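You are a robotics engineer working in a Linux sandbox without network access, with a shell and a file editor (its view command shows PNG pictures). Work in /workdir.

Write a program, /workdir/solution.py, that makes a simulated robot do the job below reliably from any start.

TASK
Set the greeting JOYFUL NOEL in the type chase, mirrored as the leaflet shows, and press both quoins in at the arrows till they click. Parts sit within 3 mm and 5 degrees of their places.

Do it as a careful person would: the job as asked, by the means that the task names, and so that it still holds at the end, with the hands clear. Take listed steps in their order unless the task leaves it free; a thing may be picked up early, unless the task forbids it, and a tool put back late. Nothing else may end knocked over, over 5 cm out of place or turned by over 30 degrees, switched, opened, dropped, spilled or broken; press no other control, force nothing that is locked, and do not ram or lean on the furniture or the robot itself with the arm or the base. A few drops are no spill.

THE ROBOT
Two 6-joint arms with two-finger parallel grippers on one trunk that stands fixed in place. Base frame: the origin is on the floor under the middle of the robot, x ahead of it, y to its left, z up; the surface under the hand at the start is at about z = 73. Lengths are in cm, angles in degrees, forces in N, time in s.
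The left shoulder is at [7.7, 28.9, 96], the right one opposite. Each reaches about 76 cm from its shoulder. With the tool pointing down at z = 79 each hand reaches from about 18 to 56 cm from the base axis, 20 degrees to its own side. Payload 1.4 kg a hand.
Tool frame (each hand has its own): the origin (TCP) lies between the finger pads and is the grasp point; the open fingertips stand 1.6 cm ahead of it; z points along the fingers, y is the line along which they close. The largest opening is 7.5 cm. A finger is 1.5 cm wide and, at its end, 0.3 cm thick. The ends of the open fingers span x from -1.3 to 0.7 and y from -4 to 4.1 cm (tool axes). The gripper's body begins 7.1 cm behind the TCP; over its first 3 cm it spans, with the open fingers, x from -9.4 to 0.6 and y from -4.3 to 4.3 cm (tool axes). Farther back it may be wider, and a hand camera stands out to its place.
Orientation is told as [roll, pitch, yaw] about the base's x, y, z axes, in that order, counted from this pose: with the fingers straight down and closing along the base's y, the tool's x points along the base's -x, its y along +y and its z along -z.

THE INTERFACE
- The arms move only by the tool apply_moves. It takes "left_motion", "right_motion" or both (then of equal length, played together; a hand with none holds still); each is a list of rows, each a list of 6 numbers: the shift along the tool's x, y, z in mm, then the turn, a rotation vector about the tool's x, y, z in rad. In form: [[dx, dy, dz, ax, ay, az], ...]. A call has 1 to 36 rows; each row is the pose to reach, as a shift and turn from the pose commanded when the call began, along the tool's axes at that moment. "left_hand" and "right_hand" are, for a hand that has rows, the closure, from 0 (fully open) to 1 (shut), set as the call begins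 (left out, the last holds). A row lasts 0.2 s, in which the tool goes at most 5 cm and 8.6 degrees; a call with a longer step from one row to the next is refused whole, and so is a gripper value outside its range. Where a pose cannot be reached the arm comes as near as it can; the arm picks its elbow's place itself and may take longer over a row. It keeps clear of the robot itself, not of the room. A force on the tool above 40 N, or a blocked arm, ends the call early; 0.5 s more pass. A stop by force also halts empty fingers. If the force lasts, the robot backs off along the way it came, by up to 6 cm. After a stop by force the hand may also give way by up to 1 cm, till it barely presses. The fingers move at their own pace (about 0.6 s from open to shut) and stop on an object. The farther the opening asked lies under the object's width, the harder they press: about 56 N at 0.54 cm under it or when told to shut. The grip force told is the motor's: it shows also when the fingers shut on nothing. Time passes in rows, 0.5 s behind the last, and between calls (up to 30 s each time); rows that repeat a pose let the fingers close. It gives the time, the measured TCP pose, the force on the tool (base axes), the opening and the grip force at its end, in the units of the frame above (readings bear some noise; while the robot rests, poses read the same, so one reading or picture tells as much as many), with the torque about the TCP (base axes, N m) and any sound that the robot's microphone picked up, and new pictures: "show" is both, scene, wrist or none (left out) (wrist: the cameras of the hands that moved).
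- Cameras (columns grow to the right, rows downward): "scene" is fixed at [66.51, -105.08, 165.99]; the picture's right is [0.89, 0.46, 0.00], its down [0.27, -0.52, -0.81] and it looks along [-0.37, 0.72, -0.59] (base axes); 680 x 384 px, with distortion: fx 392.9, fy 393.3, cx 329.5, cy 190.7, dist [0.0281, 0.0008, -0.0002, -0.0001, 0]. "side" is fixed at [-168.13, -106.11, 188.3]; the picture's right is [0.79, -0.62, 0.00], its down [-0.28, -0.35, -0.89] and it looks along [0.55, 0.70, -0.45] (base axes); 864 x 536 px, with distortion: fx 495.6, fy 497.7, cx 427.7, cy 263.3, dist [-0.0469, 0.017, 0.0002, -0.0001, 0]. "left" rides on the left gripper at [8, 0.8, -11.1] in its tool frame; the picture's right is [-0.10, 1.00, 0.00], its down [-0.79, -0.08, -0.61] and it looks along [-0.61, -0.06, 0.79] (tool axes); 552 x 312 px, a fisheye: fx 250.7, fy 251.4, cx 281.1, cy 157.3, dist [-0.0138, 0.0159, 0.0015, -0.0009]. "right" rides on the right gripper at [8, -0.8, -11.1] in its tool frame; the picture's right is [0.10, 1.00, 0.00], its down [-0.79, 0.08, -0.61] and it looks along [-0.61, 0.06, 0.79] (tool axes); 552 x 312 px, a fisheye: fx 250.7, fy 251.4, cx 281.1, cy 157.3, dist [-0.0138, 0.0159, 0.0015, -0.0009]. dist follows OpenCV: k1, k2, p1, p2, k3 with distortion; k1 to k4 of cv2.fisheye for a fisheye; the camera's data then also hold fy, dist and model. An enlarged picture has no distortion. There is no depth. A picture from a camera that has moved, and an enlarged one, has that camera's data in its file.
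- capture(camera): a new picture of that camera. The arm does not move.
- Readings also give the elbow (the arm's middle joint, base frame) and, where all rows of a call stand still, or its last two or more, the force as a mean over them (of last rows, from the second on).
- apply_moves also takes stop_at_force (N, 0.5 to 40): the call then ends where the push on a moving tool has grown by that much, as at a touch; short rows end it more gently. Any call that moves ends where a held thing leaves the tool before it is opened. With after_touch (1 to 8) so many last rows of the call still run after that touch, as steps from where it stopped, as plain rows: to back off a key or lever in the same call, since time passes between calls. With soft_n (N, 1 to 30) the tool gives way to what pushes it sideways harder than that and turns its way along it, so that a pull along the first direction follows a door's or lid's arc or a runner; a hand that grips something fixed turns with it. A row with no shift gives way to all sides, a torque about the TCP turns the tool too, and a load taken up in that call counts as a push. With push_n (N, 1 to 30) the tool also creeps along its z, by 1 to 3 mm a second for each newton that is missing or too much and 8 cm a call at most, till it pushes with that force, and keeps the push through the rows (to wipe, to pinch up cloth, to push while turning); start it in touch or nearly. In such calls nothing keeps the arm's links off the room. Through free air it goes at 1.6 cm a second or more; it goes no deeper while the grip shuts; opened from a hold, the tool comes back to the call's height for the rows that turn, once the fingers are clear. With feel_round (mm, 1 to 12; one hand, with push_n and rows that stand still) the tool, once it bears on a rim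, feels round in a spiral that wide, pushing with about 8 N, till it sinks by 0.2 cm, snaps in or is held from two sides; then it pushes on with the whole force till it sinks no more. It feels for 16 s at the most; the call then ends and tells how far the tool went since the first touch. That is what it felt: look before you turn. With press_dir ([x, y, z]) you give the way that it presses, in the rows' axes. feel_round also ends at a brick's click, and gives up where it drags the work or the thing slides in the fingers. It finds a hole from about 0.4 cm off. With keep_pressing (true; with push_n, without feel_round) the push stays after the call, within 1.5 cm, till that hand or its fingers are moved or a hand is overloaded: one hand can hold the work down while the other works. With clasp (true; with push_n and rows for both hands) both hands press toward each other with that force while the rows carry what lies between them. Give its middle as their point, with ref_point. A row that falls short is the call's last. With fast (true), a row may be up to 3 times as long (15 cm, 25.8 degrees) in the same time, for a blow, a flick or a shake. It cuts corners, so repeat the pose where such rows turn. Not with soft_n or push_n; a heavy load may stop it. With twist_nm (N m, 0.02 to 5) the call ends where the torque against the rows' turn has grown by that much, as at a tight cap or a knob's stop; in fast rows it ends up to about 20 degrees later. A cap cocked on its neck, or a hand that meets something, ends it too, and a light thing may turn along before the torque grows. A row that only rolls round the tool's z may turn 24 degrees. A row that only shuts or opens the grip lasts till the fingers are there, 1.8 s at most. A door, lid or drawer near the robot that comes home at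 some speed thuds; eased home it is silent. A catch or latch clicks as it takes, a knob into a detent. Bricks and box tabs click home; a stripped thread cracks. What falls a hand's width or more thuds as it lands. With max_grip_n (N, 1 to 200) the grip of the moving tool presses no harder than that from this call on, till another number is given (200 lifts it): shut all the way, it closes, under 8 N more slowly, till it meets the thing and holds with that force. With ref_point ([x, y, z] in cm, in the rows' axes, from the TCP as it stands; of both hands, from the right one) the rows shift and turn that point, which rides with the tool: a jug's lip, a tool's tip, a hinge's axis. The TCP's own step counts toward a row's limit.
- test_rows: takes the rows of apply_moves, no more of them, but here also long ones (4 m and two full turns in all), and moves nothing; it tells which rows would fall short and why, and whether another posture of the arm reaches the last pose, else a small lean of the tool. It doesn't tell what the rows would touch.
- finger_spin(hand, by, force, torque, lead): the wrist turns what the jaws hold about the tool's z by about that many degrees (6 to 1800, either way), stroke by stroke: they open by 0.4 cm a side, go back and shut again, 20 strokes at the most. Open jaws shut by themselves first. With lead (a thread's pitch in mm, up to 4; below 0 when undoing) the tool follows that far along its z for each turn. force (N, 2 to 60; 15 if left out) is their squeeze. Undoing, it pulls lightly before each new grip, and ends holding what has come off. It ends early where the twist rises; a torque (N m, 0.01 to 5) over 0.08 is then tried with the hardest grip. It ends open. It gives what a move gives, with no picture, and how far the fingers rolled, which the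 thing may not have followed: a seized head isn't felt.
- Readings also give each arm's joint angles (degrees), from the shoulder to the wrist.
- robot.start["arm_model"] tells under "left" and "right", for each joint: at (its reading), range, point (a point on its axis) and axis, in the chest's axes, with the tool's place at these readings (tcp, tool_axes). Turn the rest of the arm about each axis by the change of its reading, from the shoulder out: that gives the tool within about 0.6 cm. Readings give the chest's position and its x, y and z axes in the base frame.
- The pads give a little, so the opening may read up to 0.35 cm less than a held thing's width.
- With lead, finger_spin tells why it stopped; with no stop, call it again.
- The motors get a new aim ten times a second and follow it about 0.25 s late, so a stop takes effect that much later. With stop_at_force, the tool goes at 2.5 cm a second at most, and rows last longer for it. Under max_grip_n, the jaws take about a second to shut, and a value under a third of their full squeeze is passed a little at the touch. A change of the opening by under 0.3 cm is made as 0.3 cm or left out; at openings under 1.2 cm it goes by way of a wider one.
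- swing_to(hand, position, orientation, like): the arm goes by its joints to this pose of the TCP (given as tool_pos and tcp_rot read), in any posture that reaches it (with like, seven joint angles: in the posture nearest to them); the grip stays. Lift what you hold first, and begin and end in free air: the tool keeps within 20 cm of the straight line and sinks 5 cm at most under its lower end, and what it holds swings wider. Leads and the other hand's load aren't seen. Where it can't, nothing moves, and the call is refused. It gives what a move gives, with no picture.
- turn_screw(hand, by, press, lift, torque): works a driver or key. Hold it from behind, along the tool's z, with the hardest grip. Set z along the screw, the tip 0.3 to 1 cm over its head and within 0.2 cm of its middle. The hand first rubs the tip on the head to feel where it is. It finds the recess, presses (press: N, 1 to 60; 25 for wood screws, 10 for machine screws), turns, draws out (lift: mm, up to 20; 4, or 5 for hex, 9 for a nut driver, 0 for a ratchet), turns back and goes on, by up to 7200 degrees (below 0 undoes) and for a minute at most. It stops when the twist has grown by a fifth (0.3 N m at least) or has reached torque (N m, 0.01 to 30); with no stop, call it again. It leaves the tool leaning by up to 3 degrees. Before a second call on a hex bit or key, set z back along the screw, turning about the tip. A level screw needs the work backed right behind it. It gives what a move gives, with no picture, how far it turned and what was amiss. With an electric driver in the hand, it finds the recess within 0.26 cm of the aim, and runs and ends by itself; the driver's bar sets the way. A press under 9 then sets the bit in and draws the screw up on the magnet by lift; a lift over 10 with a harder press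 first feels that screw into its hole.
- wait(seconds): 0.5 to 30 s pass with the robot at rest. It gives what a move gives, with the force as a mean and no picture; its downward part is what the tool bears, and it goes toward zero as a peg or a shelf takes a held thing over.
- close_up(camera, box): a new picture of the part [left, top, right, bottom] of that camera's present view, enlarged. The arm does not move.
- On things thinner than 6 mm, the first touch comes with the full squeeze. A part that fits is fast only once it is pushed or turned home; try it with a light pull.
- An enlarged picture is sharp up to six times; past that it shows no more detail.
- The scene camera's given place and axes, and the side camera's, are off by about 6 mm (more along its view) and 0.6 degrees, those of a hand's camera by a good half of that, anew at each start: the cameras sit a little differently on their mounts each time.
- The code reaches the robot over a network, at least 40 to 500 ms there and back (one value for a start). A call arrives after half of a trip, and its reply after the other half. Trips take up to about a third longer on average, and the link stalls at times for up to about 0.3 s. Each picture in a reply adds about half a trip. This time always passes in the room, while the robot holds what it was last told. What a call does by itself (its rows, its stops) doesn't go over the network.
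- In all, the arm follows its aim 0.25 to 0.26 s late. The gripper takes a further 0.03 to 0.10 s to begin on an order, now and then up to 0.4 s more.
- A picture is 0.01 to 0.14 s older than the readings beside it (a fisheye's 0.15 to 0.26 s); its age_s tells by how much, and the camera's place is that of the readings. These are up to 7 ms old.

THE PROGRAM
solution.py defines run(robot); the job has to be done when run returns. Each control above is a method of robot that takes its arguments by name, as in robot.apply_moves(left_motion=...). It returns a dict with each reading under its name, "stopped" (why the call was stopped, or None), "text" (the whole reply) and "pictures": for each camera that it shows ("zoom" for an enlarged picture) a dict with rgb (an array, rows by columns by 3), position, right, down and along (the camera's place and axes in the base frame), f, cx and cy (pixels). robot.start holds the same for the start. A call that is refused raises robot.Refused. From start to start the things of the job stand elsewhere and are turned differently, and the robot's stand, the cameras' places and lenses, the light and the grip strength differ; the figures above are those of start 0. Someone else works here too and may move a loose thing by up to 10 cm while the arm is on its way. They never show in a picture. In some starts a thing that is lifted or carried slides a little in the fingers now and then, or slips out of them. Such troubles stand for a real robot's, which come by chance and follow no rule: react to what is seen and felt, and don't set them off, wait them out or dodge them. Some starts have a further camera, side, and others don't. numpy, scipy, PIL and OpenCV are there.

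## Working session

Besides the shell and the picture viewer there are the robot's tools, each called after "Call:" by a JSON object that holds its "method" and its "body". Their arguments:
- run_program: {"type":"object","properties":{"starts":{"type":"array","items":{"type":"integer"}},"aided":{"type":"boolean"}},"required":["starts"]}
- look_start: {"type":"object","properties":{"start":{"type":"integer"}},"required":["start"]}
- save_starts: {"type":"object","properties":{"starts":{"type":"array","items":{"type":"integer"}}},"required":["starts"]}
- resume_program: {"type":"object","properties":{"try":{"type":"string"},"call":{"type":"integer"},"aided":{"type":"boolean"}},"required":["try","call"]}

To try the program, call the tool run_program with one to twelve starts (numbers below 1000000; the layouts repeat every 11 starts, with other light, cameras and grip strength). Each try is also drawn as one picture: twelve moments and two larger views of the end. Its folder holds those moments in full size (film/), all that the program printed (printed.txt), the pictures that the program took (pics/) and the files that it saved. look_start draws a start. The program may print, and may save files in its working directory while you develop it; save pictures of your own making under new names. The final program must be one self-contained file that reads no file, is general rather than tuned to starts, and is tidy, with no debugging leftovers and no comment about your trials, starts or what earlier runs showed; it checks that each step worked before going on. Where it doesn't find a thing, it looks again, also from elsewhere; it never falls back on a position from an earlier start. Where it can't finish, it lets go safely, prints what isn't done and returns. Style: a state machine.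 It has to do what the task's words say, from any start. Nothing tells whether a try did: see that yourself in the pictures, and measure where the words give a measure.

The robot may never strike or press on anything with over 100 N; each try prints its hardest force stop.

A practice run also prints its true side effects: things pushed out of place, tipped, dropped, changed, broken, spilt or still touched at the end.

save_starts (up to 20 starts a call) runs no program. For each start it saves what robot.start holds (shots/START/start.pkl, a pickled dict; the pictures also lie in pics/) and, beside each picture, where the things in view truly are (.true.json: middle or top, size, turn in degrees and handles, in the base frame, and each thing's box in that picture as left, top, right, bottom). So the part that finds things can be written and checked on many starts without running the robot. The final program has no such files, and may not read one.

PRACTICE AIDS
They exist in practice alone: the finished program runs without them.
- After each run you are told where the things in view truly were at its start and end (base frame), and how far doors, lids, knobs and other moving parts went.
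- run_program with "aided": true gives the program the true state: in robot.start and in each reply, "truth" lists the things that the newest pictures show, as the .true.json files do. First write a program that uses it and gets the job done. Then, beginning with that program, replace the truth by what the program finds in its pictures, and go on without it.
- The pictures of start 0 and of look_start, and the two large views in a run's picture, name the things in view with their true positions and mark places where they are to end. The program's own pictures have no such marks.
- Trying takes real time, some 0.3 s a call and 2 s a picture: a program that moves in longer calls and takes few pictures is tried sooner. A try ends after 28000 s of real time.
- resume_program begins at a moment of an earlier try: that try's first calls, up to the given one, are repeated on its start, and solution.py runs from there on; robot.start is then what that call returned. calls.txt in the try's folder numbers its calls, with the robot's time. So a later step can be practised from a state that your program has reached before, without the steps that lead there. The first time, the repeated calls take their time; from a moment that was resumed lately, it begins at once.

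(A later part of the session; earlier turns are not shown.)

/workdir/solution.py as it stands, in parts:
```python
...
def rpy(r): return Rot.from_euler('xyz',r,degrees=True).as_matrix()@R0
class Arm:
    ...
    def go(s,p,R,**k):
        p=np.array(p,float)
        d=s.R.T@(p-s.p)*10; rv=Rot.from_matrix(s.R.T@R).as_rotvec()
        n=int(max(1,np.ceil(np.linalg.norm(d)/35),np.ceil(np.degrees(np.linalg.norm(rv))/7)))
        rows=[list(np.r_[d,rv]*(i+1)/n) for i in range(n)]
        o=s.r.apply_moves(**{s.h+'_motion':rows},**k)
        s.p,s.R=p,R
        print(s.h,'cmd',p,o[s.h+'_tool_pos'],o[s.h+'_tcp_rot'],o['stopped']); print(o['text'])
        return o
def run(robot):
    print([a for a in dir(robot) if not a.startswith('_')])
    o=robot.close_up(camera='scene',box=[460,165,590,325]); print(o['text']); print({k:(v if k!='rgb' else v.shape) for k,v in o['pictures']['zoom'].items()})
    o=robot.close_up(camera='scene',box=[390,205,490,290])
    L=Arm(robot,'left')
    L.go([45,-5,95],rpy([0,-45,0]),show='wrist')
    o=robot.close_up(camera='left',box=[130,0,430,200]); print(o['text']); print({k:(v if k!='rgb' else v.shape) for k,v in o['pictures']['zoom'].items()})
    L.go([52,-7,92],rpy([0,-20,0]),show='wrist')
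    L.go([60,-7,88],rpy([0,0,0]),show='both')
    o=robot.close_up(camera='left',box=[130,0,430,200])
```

Call:
{"method": "run_program", "body": {"starts": [0]}}

```text
start 0: the program ran to its end; ended at 5 s after 7 calls; force stops 0; side effects: none; picture: runs/003_start0/film.png
truly, at the start (base frame, cm): letter j type block middle [55.9, 11.5, 75.1], turned 15.0 degrees; letter o type block middle [66.3, -7.5, 75.1], turned -19.0 degrees; letter y type block middle [44.9, 13.9, 75.1], turned -12.0 degrees; letter f type block middle [39.0, -23.2, 74.9], turned -116.0 degrees; letter u type block middle [52.2, -22.5, 75.1], turned -54.0 degrees; letter l type block middle [65.5, 16.6, 75.1], turned 4.0 degrees; star type block middle [64.1, -22.3, 75.1], turned -122.0 degrees; letter n type block middle [38.8, 8.2, 74.8], turned 98.0 degrees; letter o type block middle [65.5, 1.5, 75.1], turned 7.0 degrees; letter e type block middle [43.9, 0.2, 75.1], turned 120.0 degrees; letter l type block middle [44.6, -30.1, 75.1], turned 0.0 degrees; star type block middle [42.3, -5.4, 75.1], turned -138.0 degrees; ornament rule middle [56.7, 24.5, 75.1], turned -22.0 degrees; brass quoin middle [58.1, -27.9, 74.7], turned 53.0 degrees; brass quoin middle [65.3, -34.1, 74.7], turned -22.0 degrees; type chase middle [54.7, -7.0, 74.7], turned -90.0 degrees
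truly, at the end (base frame, cm): letter j type block middle [55.9, 11.5, 75.1], turned 15.0 degrees; letter o type block middle [66.3, -7.5, 75.1], turned -19.0 degrees; letter y type block middle [44.9, 13.9, 75.1], turned -12.0 degrees; letter f type block middle [39.0, -23.2, 74.9], turned -116.0 degrees; letter u type block middle [52.2, -22.5, 75.1], turned -54.0 degrees; letter l type block middle [65.5, 16.6, 75.1], turned 4.0 degrees; star type block middle [64.1, -22.3, 75.1], turned -122.0 degrees; letter n type block middle [38.8, 8.2, 74.8], turned 98.0 degrees; letter o type block middle [65.5, 1.5, 75.1], turned 7.0 degrees; letter e type block middle [43.9, 0.2, 75.1], turned 120.0 degrees; letter l type block middle [44.6, -30.1, 75.1], turned 0.0 degrees; star type block middle [42.3, -5.4, 75.1], turned -138.0 degrees; ornament rule middle [56.7, 24.5, 75.1], turned -22.0 degrees; brass quoin middle [58.1, -27.9, 74.7], turned 53.0 degrees; brass quoin middle [65.3, -34.1, 74.7], turned -22.0 degrees; type chase middle [54.7, -7.0, 74.7], turned -90.0 degrees
0.01]
right_grip_width: 7.49
right_grip_force: 0.1
right_joint angles: [-38.2, 23.9, 0.0, 80.8, 74.7, 90.5, -38.1]
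right_elbow: [16.03, -37.91, 120.08]
left joints allow a turn about the tool's z of: [160.0, -80.0]
chest position: [0.02, -0.02, 96.0]
chest axes: [[1.0, 0.0, 0.0], [0.0, 1.0, 0.0], [0.0, 0.0, 1.0]]
1.35 times; it has an f, cx and cy of its own
{'position': array([31.54, -4.09, 97.26]), 'right': array([0.0677, 0.9956, 0.0649]), 'down': array([ 0.1314, -0.0733,  0.9887]), 'along': array([ 0.989 , -0.0585, -0.1357]), 'f': 339.2, 'cx': 278.6, 'cy': 387.1, 'age_s': 0.207, 'rgb': (552, 552, 3)}
left cmd [52. -7. 92.] [48.72, -6.0, 93.76] [-0.2, -31.8, 0.1] None
time: 4.0
left_tool_pos: [48.72, -6.0, 93.76]
left_tcp_rot: [-0.2, -31.8, 0.1]
left_force: [-0.9, 0.3, 1.0]
left_torque: [-0.01, 0.0, 0.05]
left_grip_width: 7.49
left_grip_force: 0.1
left_joint angles: [43.6, 62.3, 0.0, 21.4, 72.1, 111.2, 39.1]
left_elbow: [24.41, 12.49, 108.31]
left hand out of reach, approached as far as the arm can: row 3 (row 3: the arm can't take that pose from this posture; short by 1.7 cm and 5.0 degrees)
right_tool_pos: [31.5, -53.72, 95.65]
right_tcp_rot: [-0.7, -0.1, -0.1]
right_force: [-0.3, 0.6, 0.4]
right_torque: [0.02, -0.01, -0.01]
right_grip_width: 7.49
right_grip_force: 0.1
right_joint angles: [-38.2, 23.9, 0.0, 80.8, 74.7, 90.5, -38.1]
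right_elbow: [16.03, -37.91, 120.08]
left joints allow a turn about the tool's z of: [0.0, -80.0]
chest position: [0.02, -0.02, 96.0]
chest axes: [[1.0, 0.0, 0.0], [0.0, 1.0, 0.0], [0.0, 0.0, 1.0]]
left cmd [60. -7. 88.] [48.76, -5.92, 93.64] [-0.1, -31.6, 0.1] None
time: 5.0
left_tool_pos: [48.76, -5.92, 93.64]
left_tcp_rot: [-0.1, -31.6, 0.1]
left_force: [-1.4, 1.5, -0.5]
left_torque: [-0.01, 0.0, 0.03]
left_grip_width: 7.49
left_grip_force: 0.1
left_joint angles: [43.5, 62.6, 0.0, 20.8, 72.5, 111.1, 39.0]
left_elbow: [24.49, 12.5, 108.09]
left hand out of reach, approached as far as the arm can: row 1 (row 1: the arm can't take that pose from this posture; short by 2.9 cm and 6.0 degrees)
right_tool_pos: [31.5, -53.72, 95.65]
right_tcp_rot: [-0.7, -0.1, -0.1]
right_force: [0.4, -0.8, -0.9]
right_torque: [0.0, -0.02, 0.02]
right_grip_width: 7.49
right_grip_force: 0.1
right_joint angles: [-38.2, 23.9, 0.0, 80.8, 74.7, 90.5, -38.1]
right_elbow: [16.03, -37.91, 120.08]
left joints allow a turn about the tool's z of: [0.0, 0.0]
chest position: [0.02, -0.02, 96.0]
chest axes: [[1.0, 0.0, 0.0], [0.0, 1.0, 0.0], [0.0, 0.0, 1.0]]
```

```bash
cd /workdir/runs/003_start0; ls -R . | head -60; cat calls.txt; head -80 printed.txt | cut -c1-400
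```

```text
.:
calls.txt
film
film.png
pics
printed.txt
solution.py

./film:
00_0s.png
01_0s.png
02_0s.png
03_5s.png
04_5s.png
05_5s.png
06_5s.png
07_5s.png
08_5s.png
09_5s.png
10_5s.png
11_5s.png

./pics:
000_left.json
000_left.png
000_right.json
000_right.png
000_scene.json
000_scene.png
000_side.json
000_side.png
001_zoom.json
001_zoom.png
002_zoom.json
002_zoom.png
003_left.json
003_left.png
004_zoom.json
004_zoom.png
005_left.json
005_left.png
006_left.json
006_left.png
006_scene.json
006_scene.png
007_zoom.json
007_zoom.png
1 0.1 s close_up
2 0.3 s close_up
3 2.5 s apply_moves
4 2.7 s close_up
5 4.0 s apply_moves
6 5.0 s apply_moves
7 5.2 s close_up
['Refused', 'start']
2.42 times; it has an f, cx and cy of its own
{'position': array([  66.51, -105.08,  165.99]), 'right': array([0.8902, 0.4556, 0.    ]), 'down': array([ 0.2672, -0.522 , -0.81  ]), 'along': array([-0.369 ,  0.7211, -0.5864]), 'f': 951.7, 'cx': -128.9, 'cy': 61.8, 'age_s': 0.115, 'rgb': (385, 680, 3)}
left cmd [45. -5. 95.] [44.92, -4.81, 95.05] [-0.2, -44.6, 0.2] None
time: 2.5
left_tool_pos: [44.92, -4.81, 95.05]
left_tcp_rot: [-0.2, -44.6, 0.2]
left_force: [-3.1, 4.4, -1.7]
left_torque: [-0.02, 0.03, 0.05]
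left_grip_width: 7.49
left_grip_force: 0.1
left_joint angles: [48.9, 34.6, 0.0, 72.7, 39.8, 121.9, 39.4]
left_elbow: [17.19, 17.2, 117.69]
right_tool_pos: [31.48, -53.74, 95.65]
right_tcp_rot: [-0.7, -0.1, -0.1]
right_force: [-0.5, 0.1, -0.6]
right_torque: [-0.01, -0.04, 0.01]
right_grip_width: 7.49
right_grip_force: 0.1
right_joint angles: [-38.2, 23.9, 0.0, 80.8, 74.7, 90.5, -38.1]
right_elbow: [16.03, -37.91, 120.08]
left joints allow a turn about the tool's z of: [160.0, -80.0]
chest position: [0.02, -0.02, 96.0]
chest axes: [[1.0, 0.0, 0.0], [0.0, 1.0, 0.0], [0.0, 0.0, 1.0]]
1.35 times; it has an f, cx and cy of its own
{'position': array([31.54, -4.09, 97.26]), 'right': array([0.0677, 0.9956, 0.0649]), 'down': array([ 0.1314, -0.0733,  0.9887]), 'along': array([ 0.989 , -0.0585, -0.1357]), 'f': 339.2, 'cx': 278.6, 'cy': 387.1, 'age_s': 0.207, 'rgb': (552, 552, 3)}
left cmd [52. -7. 92.] [48.72, -6.0, 93.76] [-0.2, -31.8, 0.1] None
time: 4.0
left_tool_pos: [48.72, -6.0, 93.76]
left_tcp_rot: [-0.2, -31.8, 0.1]
left_force: [-0.9, 0.3, 1.0]
left_torque: [-0.01, 0.0, 0.05]
left_grip_width: 7.49
left_grip_force: 0.1
left_joint angles: [43.6, 62.3, 0.0, 21.4, 72.1, 111.2, 39.1]
left_elbow: [24.41, 12.49, 108.31]
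left hand out of reach, approached as far as the arm can: row 3 (row 3: the arm can't take that pose from this posture; short by 1.7 cm and 5.0 degrees)
right_tool_pos: [31.5, -53.72, 95.65]
right_tcp_rot: [-0.7, -0.1, -0.1]
right_force: [-0.3, 0.6, 0.4]
right_torque: [0.02, -0.01, -0.01]
right_grip_width: 7.49
right_grip_force: 0.1
right_joint angles: [-38.2, 23.9, 0.0, 80.8, 74.7, 90.5, -38.1]
right_elbow: [16.03, -37.91, 120.08]
left joints allow a turn about the tool's z of: [0.0, -80.0]
chest position: [0.02, -0.02, 96.0]
chest axes: [[1.0, 0.0, 0.0], [0.0, 1.0, 0.0], [0.0, 0.0, 1.0]]
left cmd [60. -7. 88.] [48.76, -5.92, 93.64] [-0.1, -31.6, 0.1] None
time: 5.0
left_tool_pos: [48.76, -5.92, 93.64]
left_tcp_rot: [-0.1, -31.6, 0.1]
left_force: [-1.4, 1.5, -0.5]
left_torque: [-0.01, 0.0, 0.03]
left_grip_width: 7.49
left_grip_force: 0.1
left_joint angles: [43.5, 62.6, 0.0, 20.8, 72.5, 111.1, 39.0]
left_elbow: [24.49, 12.5, 108.09]
left hand out of reach, approached as far as the arm can: row 1 (row 1: the arm can't take that pose from this posture; short by 2.9 cm and 6.0 degrees)
right_tool_pos: [31.5, -53.72, 95.65]
right_tcp_rot: [-0.7, -0.1, -0.1]
right_force: [0.4, -0.8, -0.9]
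right_torque: [0.0, -0.02, 0.02]
right_grip_width: 7.49
right_grip_force: 0.1
right_joint angles: [-38.2, 23.9, 0.0, 80.8, 74.7, 90.5, -38.1]
right_elbow: [16.03, -37.91, 120.08]
left joints allow a turn about the tool's z of: [0.0, 0.0]
chest position: [0.02, -0.02, 96.0]
chest axes: [[1.0, 0.0, 0.0], [0.0, 1.0, 0.0], [0.0, 0.0, 1.0]]
```

View /workdir/runs/003_start0/pics/004_zoom.png

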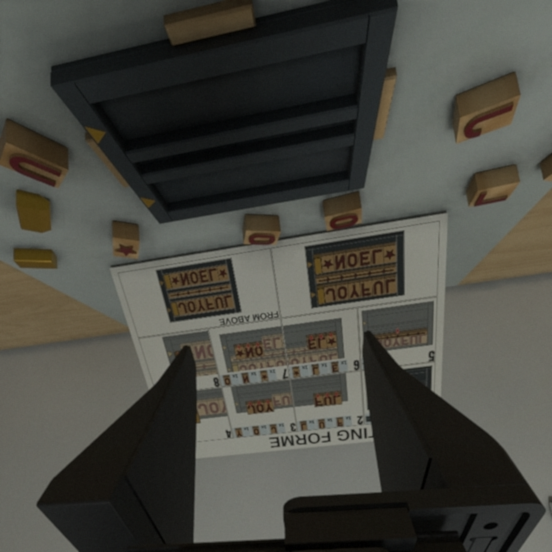

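View /workdir/runs/003_start0/pics/002_zoom.png

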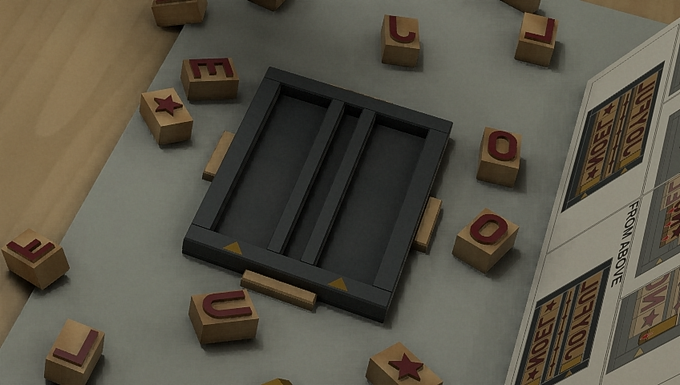

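View /workdir/runs/003_start0/pics/003_left.png

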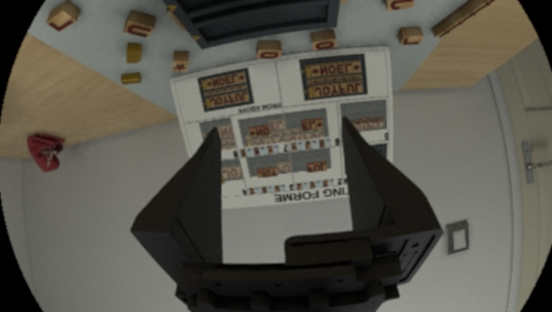

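```bash
cd /workdir && python3 - <<'EOF'
s=open('solution.py').read()
s=s[:s.index('def run')].replace("; print(o['text'])","")+'''
def run(robot):
    L=Arm(robot,'right')
    L.go([45,-25,98],rpy([0,-45,0]))
    L.go([58,-7,103],rpy([0,-80,0]),show='wrist')
    for b in ([170,0,290,70],[270,0,390,70],[170,50,290,120],[270,50,390,120]):
        robot.close_up(camera='right',box=b)
    L.go([62,-7,104],rpy([0,-70,0]),show='wrist')
    for b in ([150,0,290,110],[270,0,410,110],[220,90,350,200]):
        robot.close_up(camera='right',box=b)
'''
open('solution.py','w').write(s)
EOF
```

```text
(no output)
```

Call:
{"method": "run_program", "body": {"starts": [0]}}

```text
start 0: the program ran to its end; ended at 7 s after 10 calls; force stops 0; side effects: none; picture: runs/004_start0/film.png
truly, at the start (base frame, cm): letter j type block middle [55.9, 11.5, 75.1], turned 15.0 degrees; letter o type block middle [66.3, -7.5, 75.1], turned -19.0 degrees; letter y type block middle [44.9, 13.9, 75.1], turned -12.0 degrees; letter f type block middle [39.0, -23.2, 74.9], turned -116.0 degrees; letter u type block middle [52.2, -22.5, 75.1], turned -54.0 degrees; letter l type block middle [65.5, 16.6, 75.1], turned 4.0 degrees; star type block middle [64.1, -22.3, 75.1], turned -122.0 degrees; letter n type block middle [38.8, 8.2, 74.8], turned 98.0 degrees; letter o type block middle [65.5, 1.5, 75.1], turned 7.0 degrees; letter e type block middle [43.9, 0.2, 75.1], turned 120.0 degrees; letter l type block middle [44.6, -30.1, 75.1], turned 0.0 degrees; star type block middle [42.3, -5.4, 75.1], turned -138.0 degrees; ornament rule middle [56.7, 24.5, 75.1], turned -22.0 degrees; brass quoin middle [58.1, -27.9, 74.7], turned 53.0 degrees; brass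 quoin middle [65.3, -34.1, 74.7], turned -22.0 degrees; type chase middle [54.7, -7.0, 74.7], turned -90.0 degrees
truly, at the end (base frame, cm): letter j type block middle [55.9, 11.5, 75.1], turned 15.0 degrees; letter o type block middle [66.3, -7.5, 75.1], turned -19.0 degrees; letter y type block middle [44.9, 13.9, 75.1], turned -12.0 degrees; letter f type block middle [39.0, -23.2, 74.9], turned -116.0 degrees; letter u type block middle [52.2, -22.5, 75.1], turned -54.0 degrees; letter l type block middle [65.5, 16.6, 75.1], turned 4.0 degrees; star type block middle [64.1, -22.3, 75.1], turned -122.0 degrees; letter n type block middle [38.8, 8.2, 74.8], turned 98.0 degrees; letter o type block middle [65.5, 1.5, 75.1], turned 7.0 degrees; letter e type block middle [43.9, 0.2, 75.1], turned 120.0 degrees; letter l type block middle [44.6, -30.1, 75.1], turned 0.0 degrees; star type block middle [42.3, -5.4, 75.1], turned -138.0 degrees; ornament rule middle [56.7, 24.5, 75.1], turned -22.0 degrees; brass quoin middle [58.1, -27.9, 74.7], turned 53.0 degrees; brass quoin middle [65.3, -34.1, 74.7], turned -22.0 degrees; greeting forme leaflet middle [79.6, -7.0, 87.2], turned -90.0 degrees
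right cmd [ 45. -25.  98.] [44.91, -25.05, 97.82] [-0.1, -44.8, 0.0] None
right cmd [ 58.  -7. 103.] [58.16, -7.22, 102.88] [-0.7, -79.9, 0.7] None
right cmd [ 62.  -7. 104.] [61.9, -6.97, 104.13] [-0.1, -70.2, 0.0] None
```

```bash
cd /workdir/runs/004_start0/pics; ls; cat > /workdir/dev/mont.py <<'EOF'
import sys
from PIL import Image
def mont(files,out,cols=2,rot=0,scale=1.0):
    ims=[Image.open(f).convert('RGB') if isinstance(f,str) else Image.fromarray(f) for f in files]
    if rot: ims=[i.rotate(rot,expand=True) for i in ims]
    if scale!=1: ims=[i.resize((int(i.width*scale),int(i.height*scale)),Image.LANCZOS) for i in ims]
    w=max(i.width for i in ims); h=max(i.height for i in ims)
    rows=(len(ims)+cols-1)//cols
    M=Image.new('RGB',(w*cols,h*rows))
    for k,i in enumerate(ims): M.paste(i,((k%cols)*w,(k//cols)*h))
    M.save(out)
if __name__=='__main__':
    mont(sys.argv[5:],sys.argv[1],int(sys.argv[2]),int(sys.argv[3]),float(sys.argv[4]))
EOF
python3 /workdir/dev/mont.py /workdir/dev/m.png 2 180 1 006_zoom.png 005_zoom.png 004_zoom.png 003_zoom.png 009_zoom.png 008_zoom.png
```

```text
000_left.json
000_left.png
000_right.json
000_right.png
000_scene.json
000_scene.png
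000_side.json
000_side.png
002_right.json
002_right.png
003_zoom.json
003_zoom.png
004_zoom.json
004_zoom.png
006_zoom.json
006_zoom.png
007_zoom.json
007_zoom.png
008_right.json
008_right.png
009_zoom.json
009_zoom.png
010_zoom.json
010_zoom.png
011_zoom.json
011_zoom.pngTraceback (most recent call last):
  File "/workdir/dev/mont.py", line 13, in <module>
    mont(sys.argv[5:],sys.argv[1],int(sys.argv[2]),int(sys.argv[3]),float(sys.argv[4]))
    ~~~~^^^^^^^^^^^^^^^^^^^^^^^^^^^^^^^^^^^^^^^^^^^^^^^^^^^^^^^^^^^^^^^^^^^^^^^^^^^^^^^
  File "/workdir/dev/mont.py", line 4, in mont
    ims=[Image.open(f).convert('RGB') if isinstance(f,str) else Image.fromarray(f) for f in files]
         ~~~~~~~~~~^^^
    fp = builtins.open(filename, "rb")
FileNotFoundError: [Errno 2] No such file or directory: '005_zoom.png'
```

View /workdir/dev/m.png

```text
The path /workdir/dev/m.png does not exist. Please provide a valid path.
```

```bash
cd /workdir/runs/004_start0/pics; python3 /workdir/dev/mont.py /workdir/dev/m.png 2 180 1 007_zoom.png 006_zoom.png 004_zoom.png 003_zoom.png 010_zoom.png 009_zoom.png
```

```text
(no output)
```

View /workdir/dev/m.png

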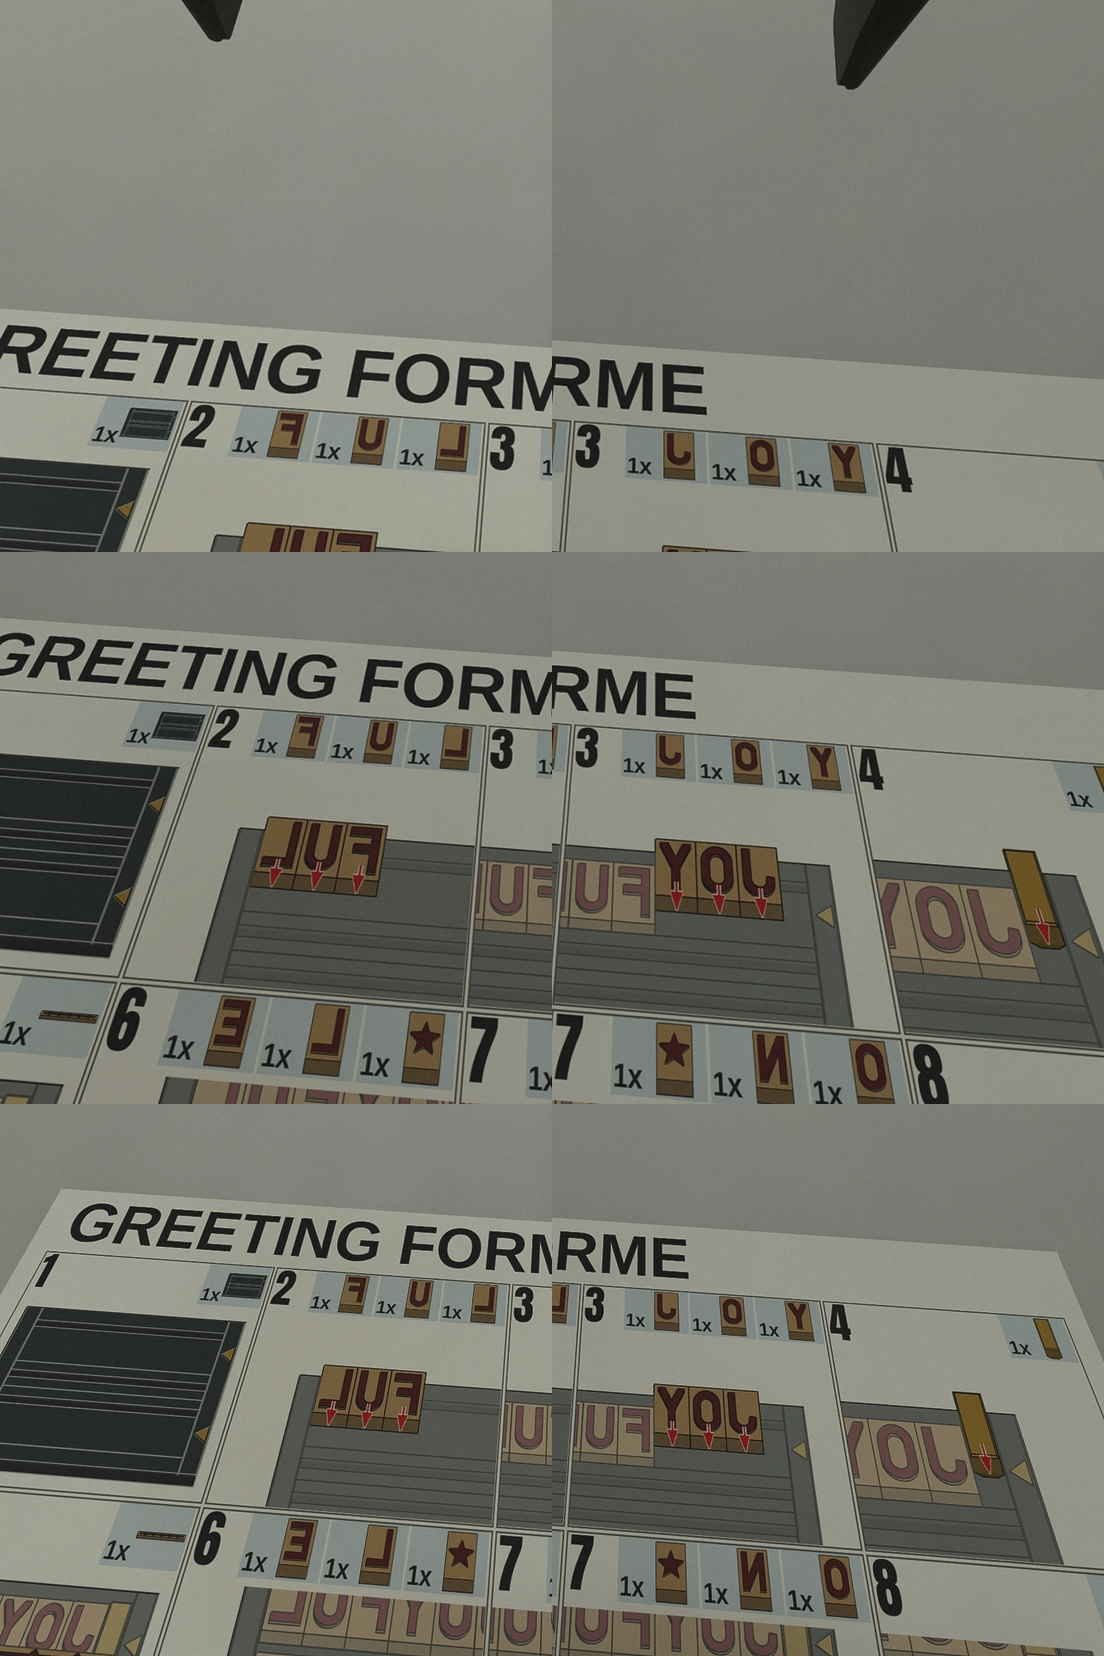

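```bash
cd /workdir
python3 - <<'EOF'
s=open('solution.py').read()
s=s[:s.index('def run')]+'''
def run(robot):
    L=Arm(robot,'right')
    L.go([45,-25,98],rpy([0,-45,0]))
    L.go([62,-7,95],rpy([0,-62,0]),show='wrist')
    for b in ([150,0,290,120],[270,0,410,120],[220,80,350,200]):
        robot.close_up(camera='right',box=b)
    L.go([60,-7,90],rpy([0,-42,0]),show='wrist')
    for b in ([180,20,300,120],[280,20,400,120]):
        robot.close_up(camera='right',box=b)
    L.go([52,-14,82],rpy([0,-15,0]),show='wrist')
    robot.close_up(camera='right',box=[180,0,400,200])
    L.go([54,-28,81],rpy([0,-12,0]),show='wrist')
    robot.close_up(camera='right',box=[180,50,360,230])
'''
open('solution.py','w').write(s)
EOF
```

```text
(no output)
```

Call:
{"method": "run_program", "body": {"starts": [0]}}

```text
start 0: the program ran to its end; ended at 11 s after 12 calls; force stops 0; side effects: none; picture: runs/005_start0/film.png
truly, at the start (base frame, cm): letter j type block middle [55.9, 11.5, 75.1], turned 15.0 degrees; letter o type block middle [66.3, -7.5, 75.1], turned -19.0 degrees; letter y type block middle [44.9, 13.9, 75.1], turned -12.0 degrees; letter f type block middle [39.0, -23.2, 74.9], turned -116.0 degrees; letter u type block middle [52.2, -22.5, 75.1], turned -54.0 degrees; letter l type block middle [65.5, 16.6, 75.1], turned 4.0 degrees; star type block middle [64.1, -22.3, 75.1], turned -122.0 degrees; letter n type block middle [38.8, 8.2, 74.8], turned 98.0 degrees; letter o type block middle [65.5, 1.5, 75.1], turned 7.0 degrees; letter e type block middle [43.9, 0.2, 75.1], turned 120.0 degrees; letter l type block middle [44.6, -30.1, 75.1], turned 0.0 degrees; star type block middle [42.3, -5.4, 75.1], turned -138.0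 degrees; ornament rule middle [56.7, 24.5, 75.1], turned -22.0 degrees; brass quoin middle [58.1, -27.9, 74.7], turned 53.0 degrees; brass quoin middle [65.3, -34.1, 74.7], turned -22.0 degrees; type chase middle [54.7, -7.0, 74.7], turned -90.0 degrees
truly, at the end (base frame, cm): letter j type block middle [55.9, 11.5, 75.1], turned 15.0 degrees; letter o type block middle [66.3, -7.5, 75.1], turned -19.0 degrees; letter y type block middle [44.9, 13.9, 75.1], turned -12.0 degrees; letter f type block middle [39.0, -23.2, 74.9], turned -116.0 degrees; letter u type block middle [52.2, -22.5, 75.1], turned -54.0 degrees; letter l type block middle [65.5, 16.6, 75.1], turned 4.0 degrees; star type block middle [64.1, -22.3, 75.1], turned -122.0 degrees; letter n type block middle [38.8, 8.2, 74.8], turned 98.0 degrees; letter o type block middle [65.5, 1.5, 75.1], turned 7.0 degrees; letter e type block middle [43.9, 0.2, 75.1], turned 120.0 degrees; letter l type block middle [44.6, -30.1, 75.1], turned 0.0 degrees; star type block middle [42.3, -5.4, 75.1], turned -138.0 degrees; ornament rule middle [56.7, 24.5, 75.1], turned -22.0 degrees; brass quoin middle [58.1, -27.9, 74.7], turned 53.0 degrees; brass quoin middle [65.3, -34.1, 74.7], turned -22.0 degrees; type chase middle [54.7, -7.0, 74.7], turned -90.0 degrees
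right cmd [ 45. -25.  98.] [44.91, -25.05, 97.82] [-0.1, -44.8, 0.0] None
right cmd [62. -7. 95.] [62.13, -7.2, 95.05] [0.2, -61.9, 0.0] None
right cmd [60. -7. 90.] [60.16, -6.99, 90.16] [-0.4, -42.2, 0.6] None
right cmd [ 52. -14.  82.] [52.13, -13.67, 82.15] [-0.1, -15.6, 0.0] None
right cmd [ 54. -28.  81.] [54.34, -27.99, 80.86] [-0.4, -12.5, -0.2] None
```

```bash
cd /workdir/runs/005_start0/pics; ls *zoom.png; python3 /workdir/dev/mont.py /workdir/dev/m.png 2 180 1 004_zoom.png 003_zoom.png 008_zoom.png 007_zoom.png 010_zoom.png 012_zoom.png
```

```text
003_zoom.png
005_zoom.png
006_zoom.png
008_zoom.png
009_zoom.png
011_zoom.png
014_zoom.pngTraceback (most recent call last):
  File "/workdir/dev/mont.py", line 13, in <module>
    mont(sys.argv[5:],sys.argv[1],int(sys.argv[2]),int(sys.argv[3]),float(sys.argv[4]))
    ~~~~^^^^^^^^^^^^^^^^^^^^^^^^^^^^^^^^^^^^^^^^^^^^^^^^^^^^^^^^^^^^^^^^^^^^^^^^^^^^^^^
  File "/workdir/dev/mont.py", line 4, in mont
    ims=[Image.open(f).convert('RGB') if isinstance(f,str) else Image.fromarray(f) for f in files]
         ~~~~~~~~~~^^^
    fp = builtins.open(filename, "rb")
FileNotFoundError: [Errno 2] No such file or directory: '004_zoom.png'
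```

View /workdir/dev/m.png

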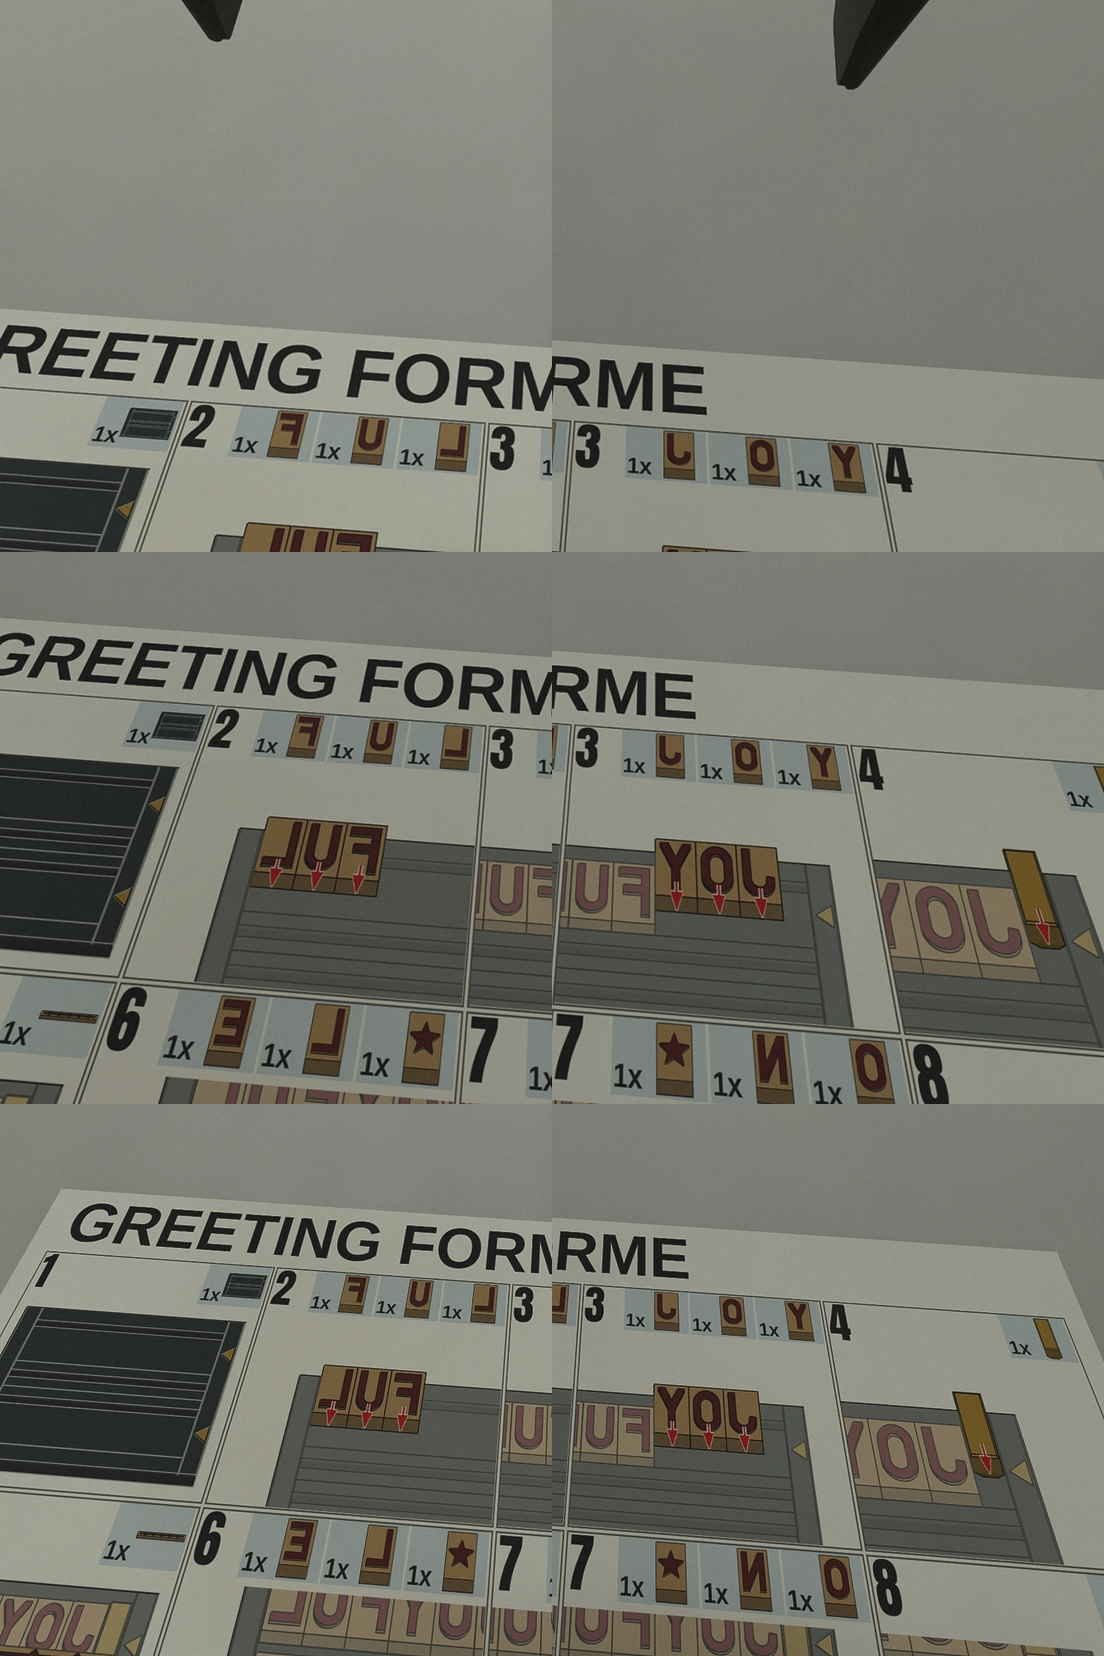

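```bash
cd /workdir/runs/005_start0/pics; python3 /workdir/dev/mont.py /workdir/dev/m2.png 2 180 1 005_zoom.png 003_zoom.png 009_zoom.png 008_zoom.png 011_zoom.png 014_zoom.png && echo ok
```

```text
ok
```

View /workdir/dev/m2.png

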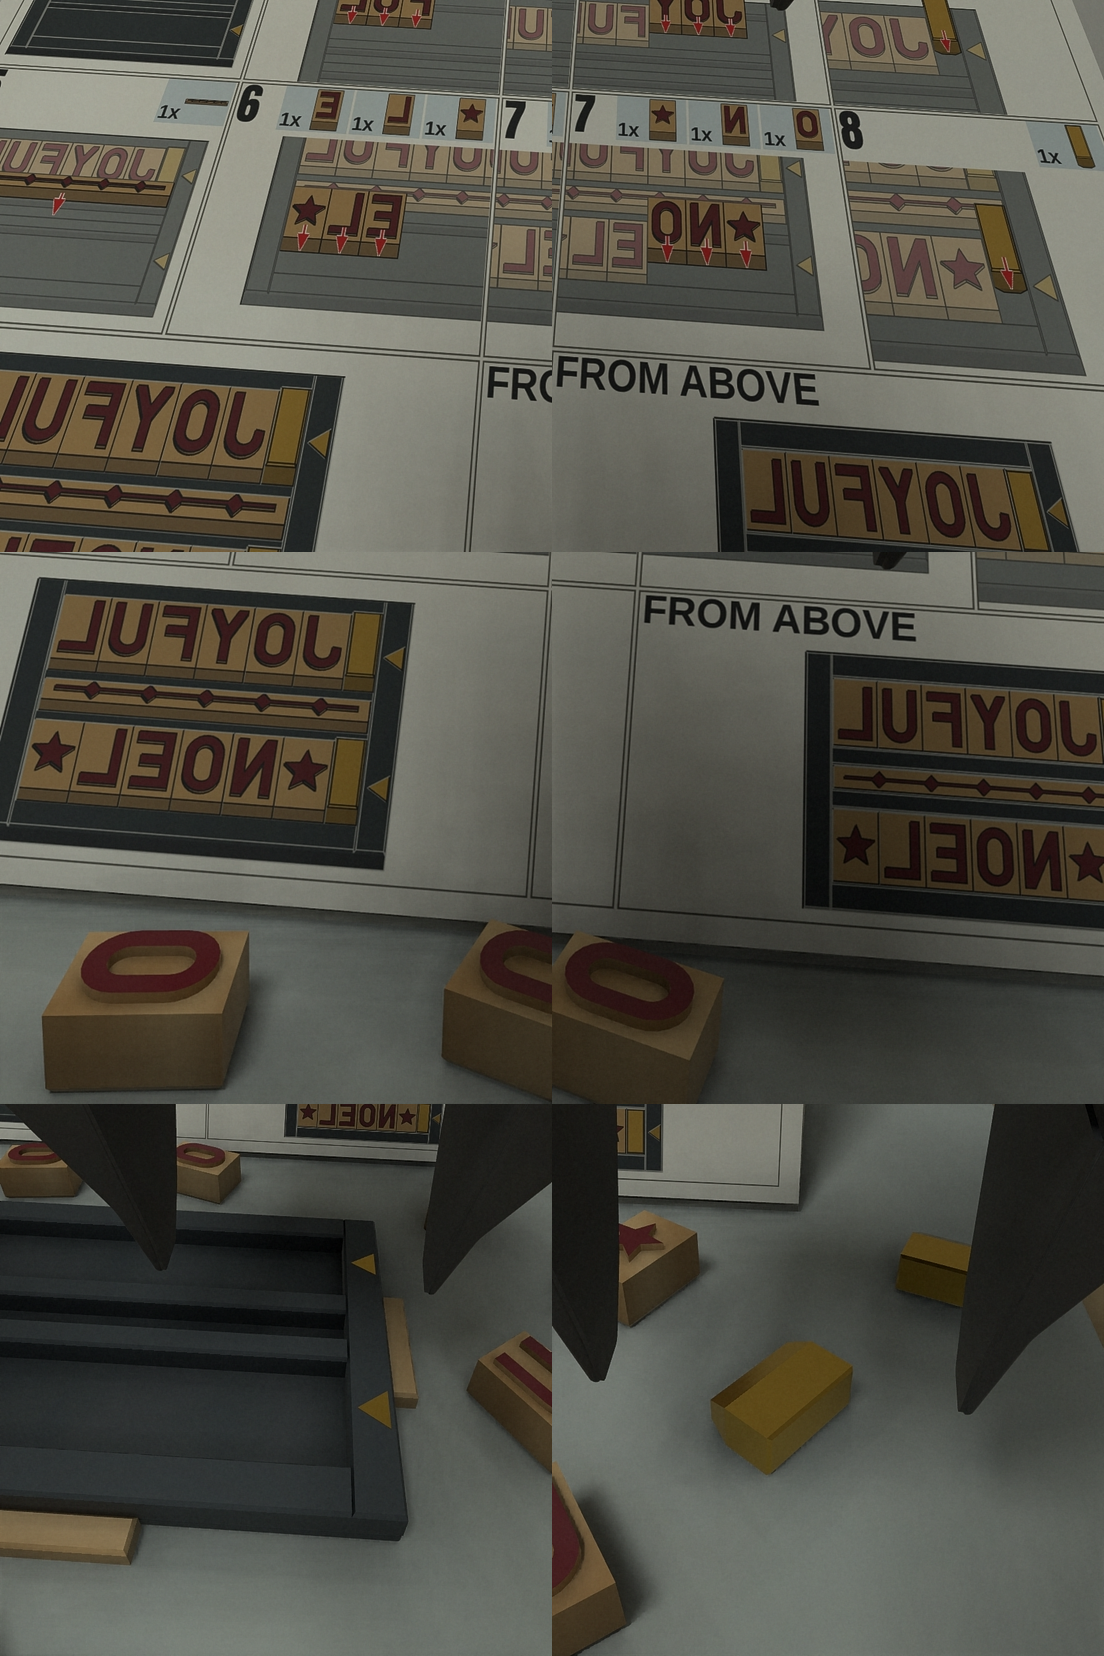

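```bash
cd /workdir && cat > dev/kin.py <<'EOF'
import numpy as np
from scipy.spatial.transform import Rotation as Rot
R0=np.diag([-1.,1.,-1.])
def rpy(r): return Rot.from_euler('xyz',r,degrees=True).as_matrix()@R0
SIDE={'left':1,'right':-1}
L1=26.4; L2=np.hypot(24.5,6.0); OFF=np.arctan2(6.0,24.5); L3=7.38; L4=16.65; E=4.4
def rz(a): c,s=np.cos(a),np.sin(a); return np.array([[c,-s,0],[s,c,0],[0,0,1]])
def ry(a): c,s=np.cos(a),np.sin(a); return np.array([[c,0,s],[0,1,0],[-s,0,c]])
def rx(a): c,s=np.cos(a),np.sin(a); return np.array([[1,0,0],[0,c,-s],[0,s,c]])
def fk(h,q):
    """q: six angles, degrees, as read"""
    s=SIDE[h]; q=np.radians(q)
    R=rz(-s*q[0]); p=np.array([6,30*s,96.])+R@[2,0,0]
    R=R@ry(q[1]); p=p+R@[0,0,L1]
    R=R@ry(q[2]); p=p+R@[-6,0,24.5]
    R=R@ry(q[3]); p=p+R@[0,0,L3]
    R=R@rx(-s*(q[4]-np.pi/2))
    R=R@rz(-s*q[5]); p=p+R@[E,0,L4]
    return p,R
def ik(h,p,R):
    s=SIDE[h]; p=np.asarray(p,float)
    W=p-L4*R[...,2]-E*R[...,0]-np.array([6,30*s,96.])
    az=np.arctan2(W[...,1],W[...,0]); c,sn=np.cos(az),np.sin(az)
    z=R[...,2]
    zr=z[...,0]*c+z[...,1]*sn; zn=-z[...,0]*sn+z[...,1]*c
    a5=-np.arcsin(np.clip(zn,-1,1)); ph=np.arctan2(zr,z[...,2])%(2*np.pi)
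    r=np.hypot(W[...,0],W[...,1])-2-L3*np.sin(ph); hh=W[...,2]-L3*np.cos(ph)
    d=np.hypot(r,hh); ce=(d*d-L1*L1-L2*L2)/(2*L1*L2); e=np.arccos(np.clip(ce,-1,1))
    q2=np.arctan2(r,hh)-np.arctan2(L2*np.sin(e),L1+L2*np.cos(e)); q3=e+OFF; q4=ph-q2-q3
    x5=np.stack([np.cos(ph)*c,np.cos(ph)*sn,-np.sin(ph)],-1)
    a6=np.arctan2(-(x5*R[...,1]).sum(-1),(x5*R[...,0]).sum(-1))
    return np.degrees(np.stack([-s*az,q2,q3,q4,np.pi/2-s*a5,-s*a6],-1)),d
if __name__=='__main__':
    import pickle
    for st in (0,1,4):
        d=pickle.load(open(f'/workdir/shots/{st}/start.pkl','rb'))
        for h in SIDE:
            q=np.delete(d['arm_model'][h]['at'],2); p,R=fk(h,q)
            print(h,(p-d[h+'_tool_pos']).round(2),np.degrees(Rot.from_matrix(R.T@np.array(d['arm_model'][h]['tool_axes']).T).as_rotvec()).round(2),(ik(h,p,R)[0]-q).round(3))
    p,R=fk('left',[48.9,34.6,72.7,39.8,121.9,39.4]); print(p,Rot.from_matrix(R@R0).as_euler('xyz',degrees=True))
    p,R=fk('left',[43.6,62.3,21.4,72.1,111.2,39.1]); print(p,Rot.from_matrix(R@R0).as_euler('xyz',degrees=True))
EOF
python3 dev/kin.py
python3 - <<'EOF'
s=open('/workdir/solution.py').read()
s=s[:s.index('def run')]+'''
def box(pic,P,half):
    d=np.array(P)-pic['position']; z=d@pic['along']; u=d@pic['right']/z*pic['f']+pic['cx']; v=d@pic['down']/z*pic['f']+pic['cy']
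    r=half/z*pic['f']; return [int(u-r*1.77),int(v-r),int(u+r*1.77),int(v+r)]
def run(robot):
    sc=robot.start['pictures']['scene']
    L=Arm(robot,'right')
    for yaw,hand in ((0,0),(0,1),(90,0),(90,0.65),(-90,0.65)):
        L.go([45,-50,95],rpy([0,0,yaw]),right_hand=hand)
        o=robot.close_up(camera='scene',box=box(sc,[45,-50,102],12))
        Image.fromarray(o['pictures']['zoom']['rgb']).save(f'g_{yaw}_{hand}.png')
'''
open('/workdir/solution.py','w').write(s)
EOF
```

```text
left [ 0.01 -0.02 -0.01] [-0. -0.  0.] [ 0.  0. -0.  0.  0.  0.]
right [-0.    0.02  0.01] [ 0. -0. -0.] [-0. -0.  0. -0.  0. -0.]
left [-0.01  0.01 -0.  ] [ 0.  0. -0.] [-0. -0.  0. -0.  0. -0.]
right [ 0.   -0.01 -0.01] [-0.    0.01 -0.  ] [ 0.  0. -0.  0.  0.  0.]
left [ 0.01 -0.   -0.01] [ 0.01 -0.01 -0.  ] [-0. -0.  0. -0.  0.  0.]
right [-0.03 -0.01  0.01] [ 0.  0. -0.] [-0. -0.  0. -0.  0.  0.]
[44.89585888 -4.80967296 95.02299678] [ -0.15411229 -44.53549695   0.21028071]
[48.74311304 -5.96192051 93.71858868] [ -0.17204209 -31.74532833   0.14391279]
```

Call:
{"method": "run_program", "body": {"starts": [4]}}

```text
start 4: the program ran to its end; ended at 15 s after 10 calls; force stops 0; side effects: none; picture: runs/006_start4/film.png
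truly, at the start (base frame, cm): letter j type block middle [51.0, 32.7, 74.3], turned 95.0 degrees; letter o type block middle [41.3, -14.1, 75.1], turned 90.0 degrees; letter y type block middle [43.0, 15.4, 75.1], turned 73.0 degrees; letter f type block middle [66.0, -21.4, 75.1], turned -157.0 degrees; letter u type block middle [38.9, -25.1, 74.9], turned -125.0 degrees; letter l type block middle [65.7, -4.8, 75.1], turned -144.0 degrees; star type block middle [55.4, -15.2, 75.1], turned -96.0 degrees; letter n type block middle [49.1, 23.1, 75.1], turned -56.0 degrees; letter o type block middle [43.1, -31.4, 75.1], turned 127.0 degrees; letter e type block middle [55.2, 13.0, 75.1], turned 23.0 degrees; letter l type block middle [39.9, -2.1, 75.1], turned -21.0 degrees; star type block middle [43.9, 4.4, 75.1], turned -40.0 degrees; ornament rule middle [60.7, 20.5, 75.1], turned -90.0 degrees; brass quoin middle [57.8, -23.0, 74.7], turned 148.0 degrees; brass quoin middle [58.1, -33.6, 74.7], turned -74.0 degrees; type chase middle [54.7, -2.0, 74.7], turned -90.0 degrees
truly, at the end (base frame, cm): letter j type block middle [51.0, 32.7, 74.3], turned 95.0 degrees; letter o type block middle [41.3, -14.1, 75.1], turned 90.0 degrees; letter y type block middle [43.0, 15.4, 75.1], turned 73.0 degrees; letter f type block middle [66.0, -21.4, 75.1], turned -157.0 degrees; letter u type block middle [38.9, -25.1, 74.9], turned -125.0 degrees; letter l type block middle [65.7, -4.8, 75.1], turned -144.0 degrees; star type block middle [55.4, -15.2, 75.1], turned -96.0 degrees; letter n type block middle [49.1, 23.1, 75.1], turned -56.0 degrees; letter o type block middle [43.1, -31.4, 75.1], turned 127.0 degrees; letter e type block middle [55.2, 13.0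, 75.1], turned 23.0 degrees; letter l type block middle [39.9, -2.1, 75.1], turned -21.0 degrees; star type block middle [43.9, 4.4, 75.1], turned -40.0 degrees; ornament rule middle [60.7, 20.5, 75.1], turned -90.0 degrees; brass quoin middle [57.8, -23.0, 74.7], turned 148.0 degrees; brass quoin middle [58.1, -33.6, 74.7], turned -74.0 degrees; type chase middle [54.7, -2.0, 74.7], turned -90.0 degrees
right cmd [ 45. -50.  95.] [44.86, -50.34, 95.06] [-2.5, -4.4, 0.1] None
right cmd [ 45. -50.  95.] [44.78, -50.36, 95.0] [-2.4, -4.3, 0.1] None
right cmd [ 45. -50.  95.] [43.06, -49.46, 95.27] [0.0, 0.2, 89.6] None
right cmd [ 45. -50.  95.] [43.04, -49.37, 95.25] [0.1, 0.2, 90.1] None
right cmd [ 45. -50.  95.] [43.05, -49.31, 95.18] [0.0, -0.1, -89.8] None
```

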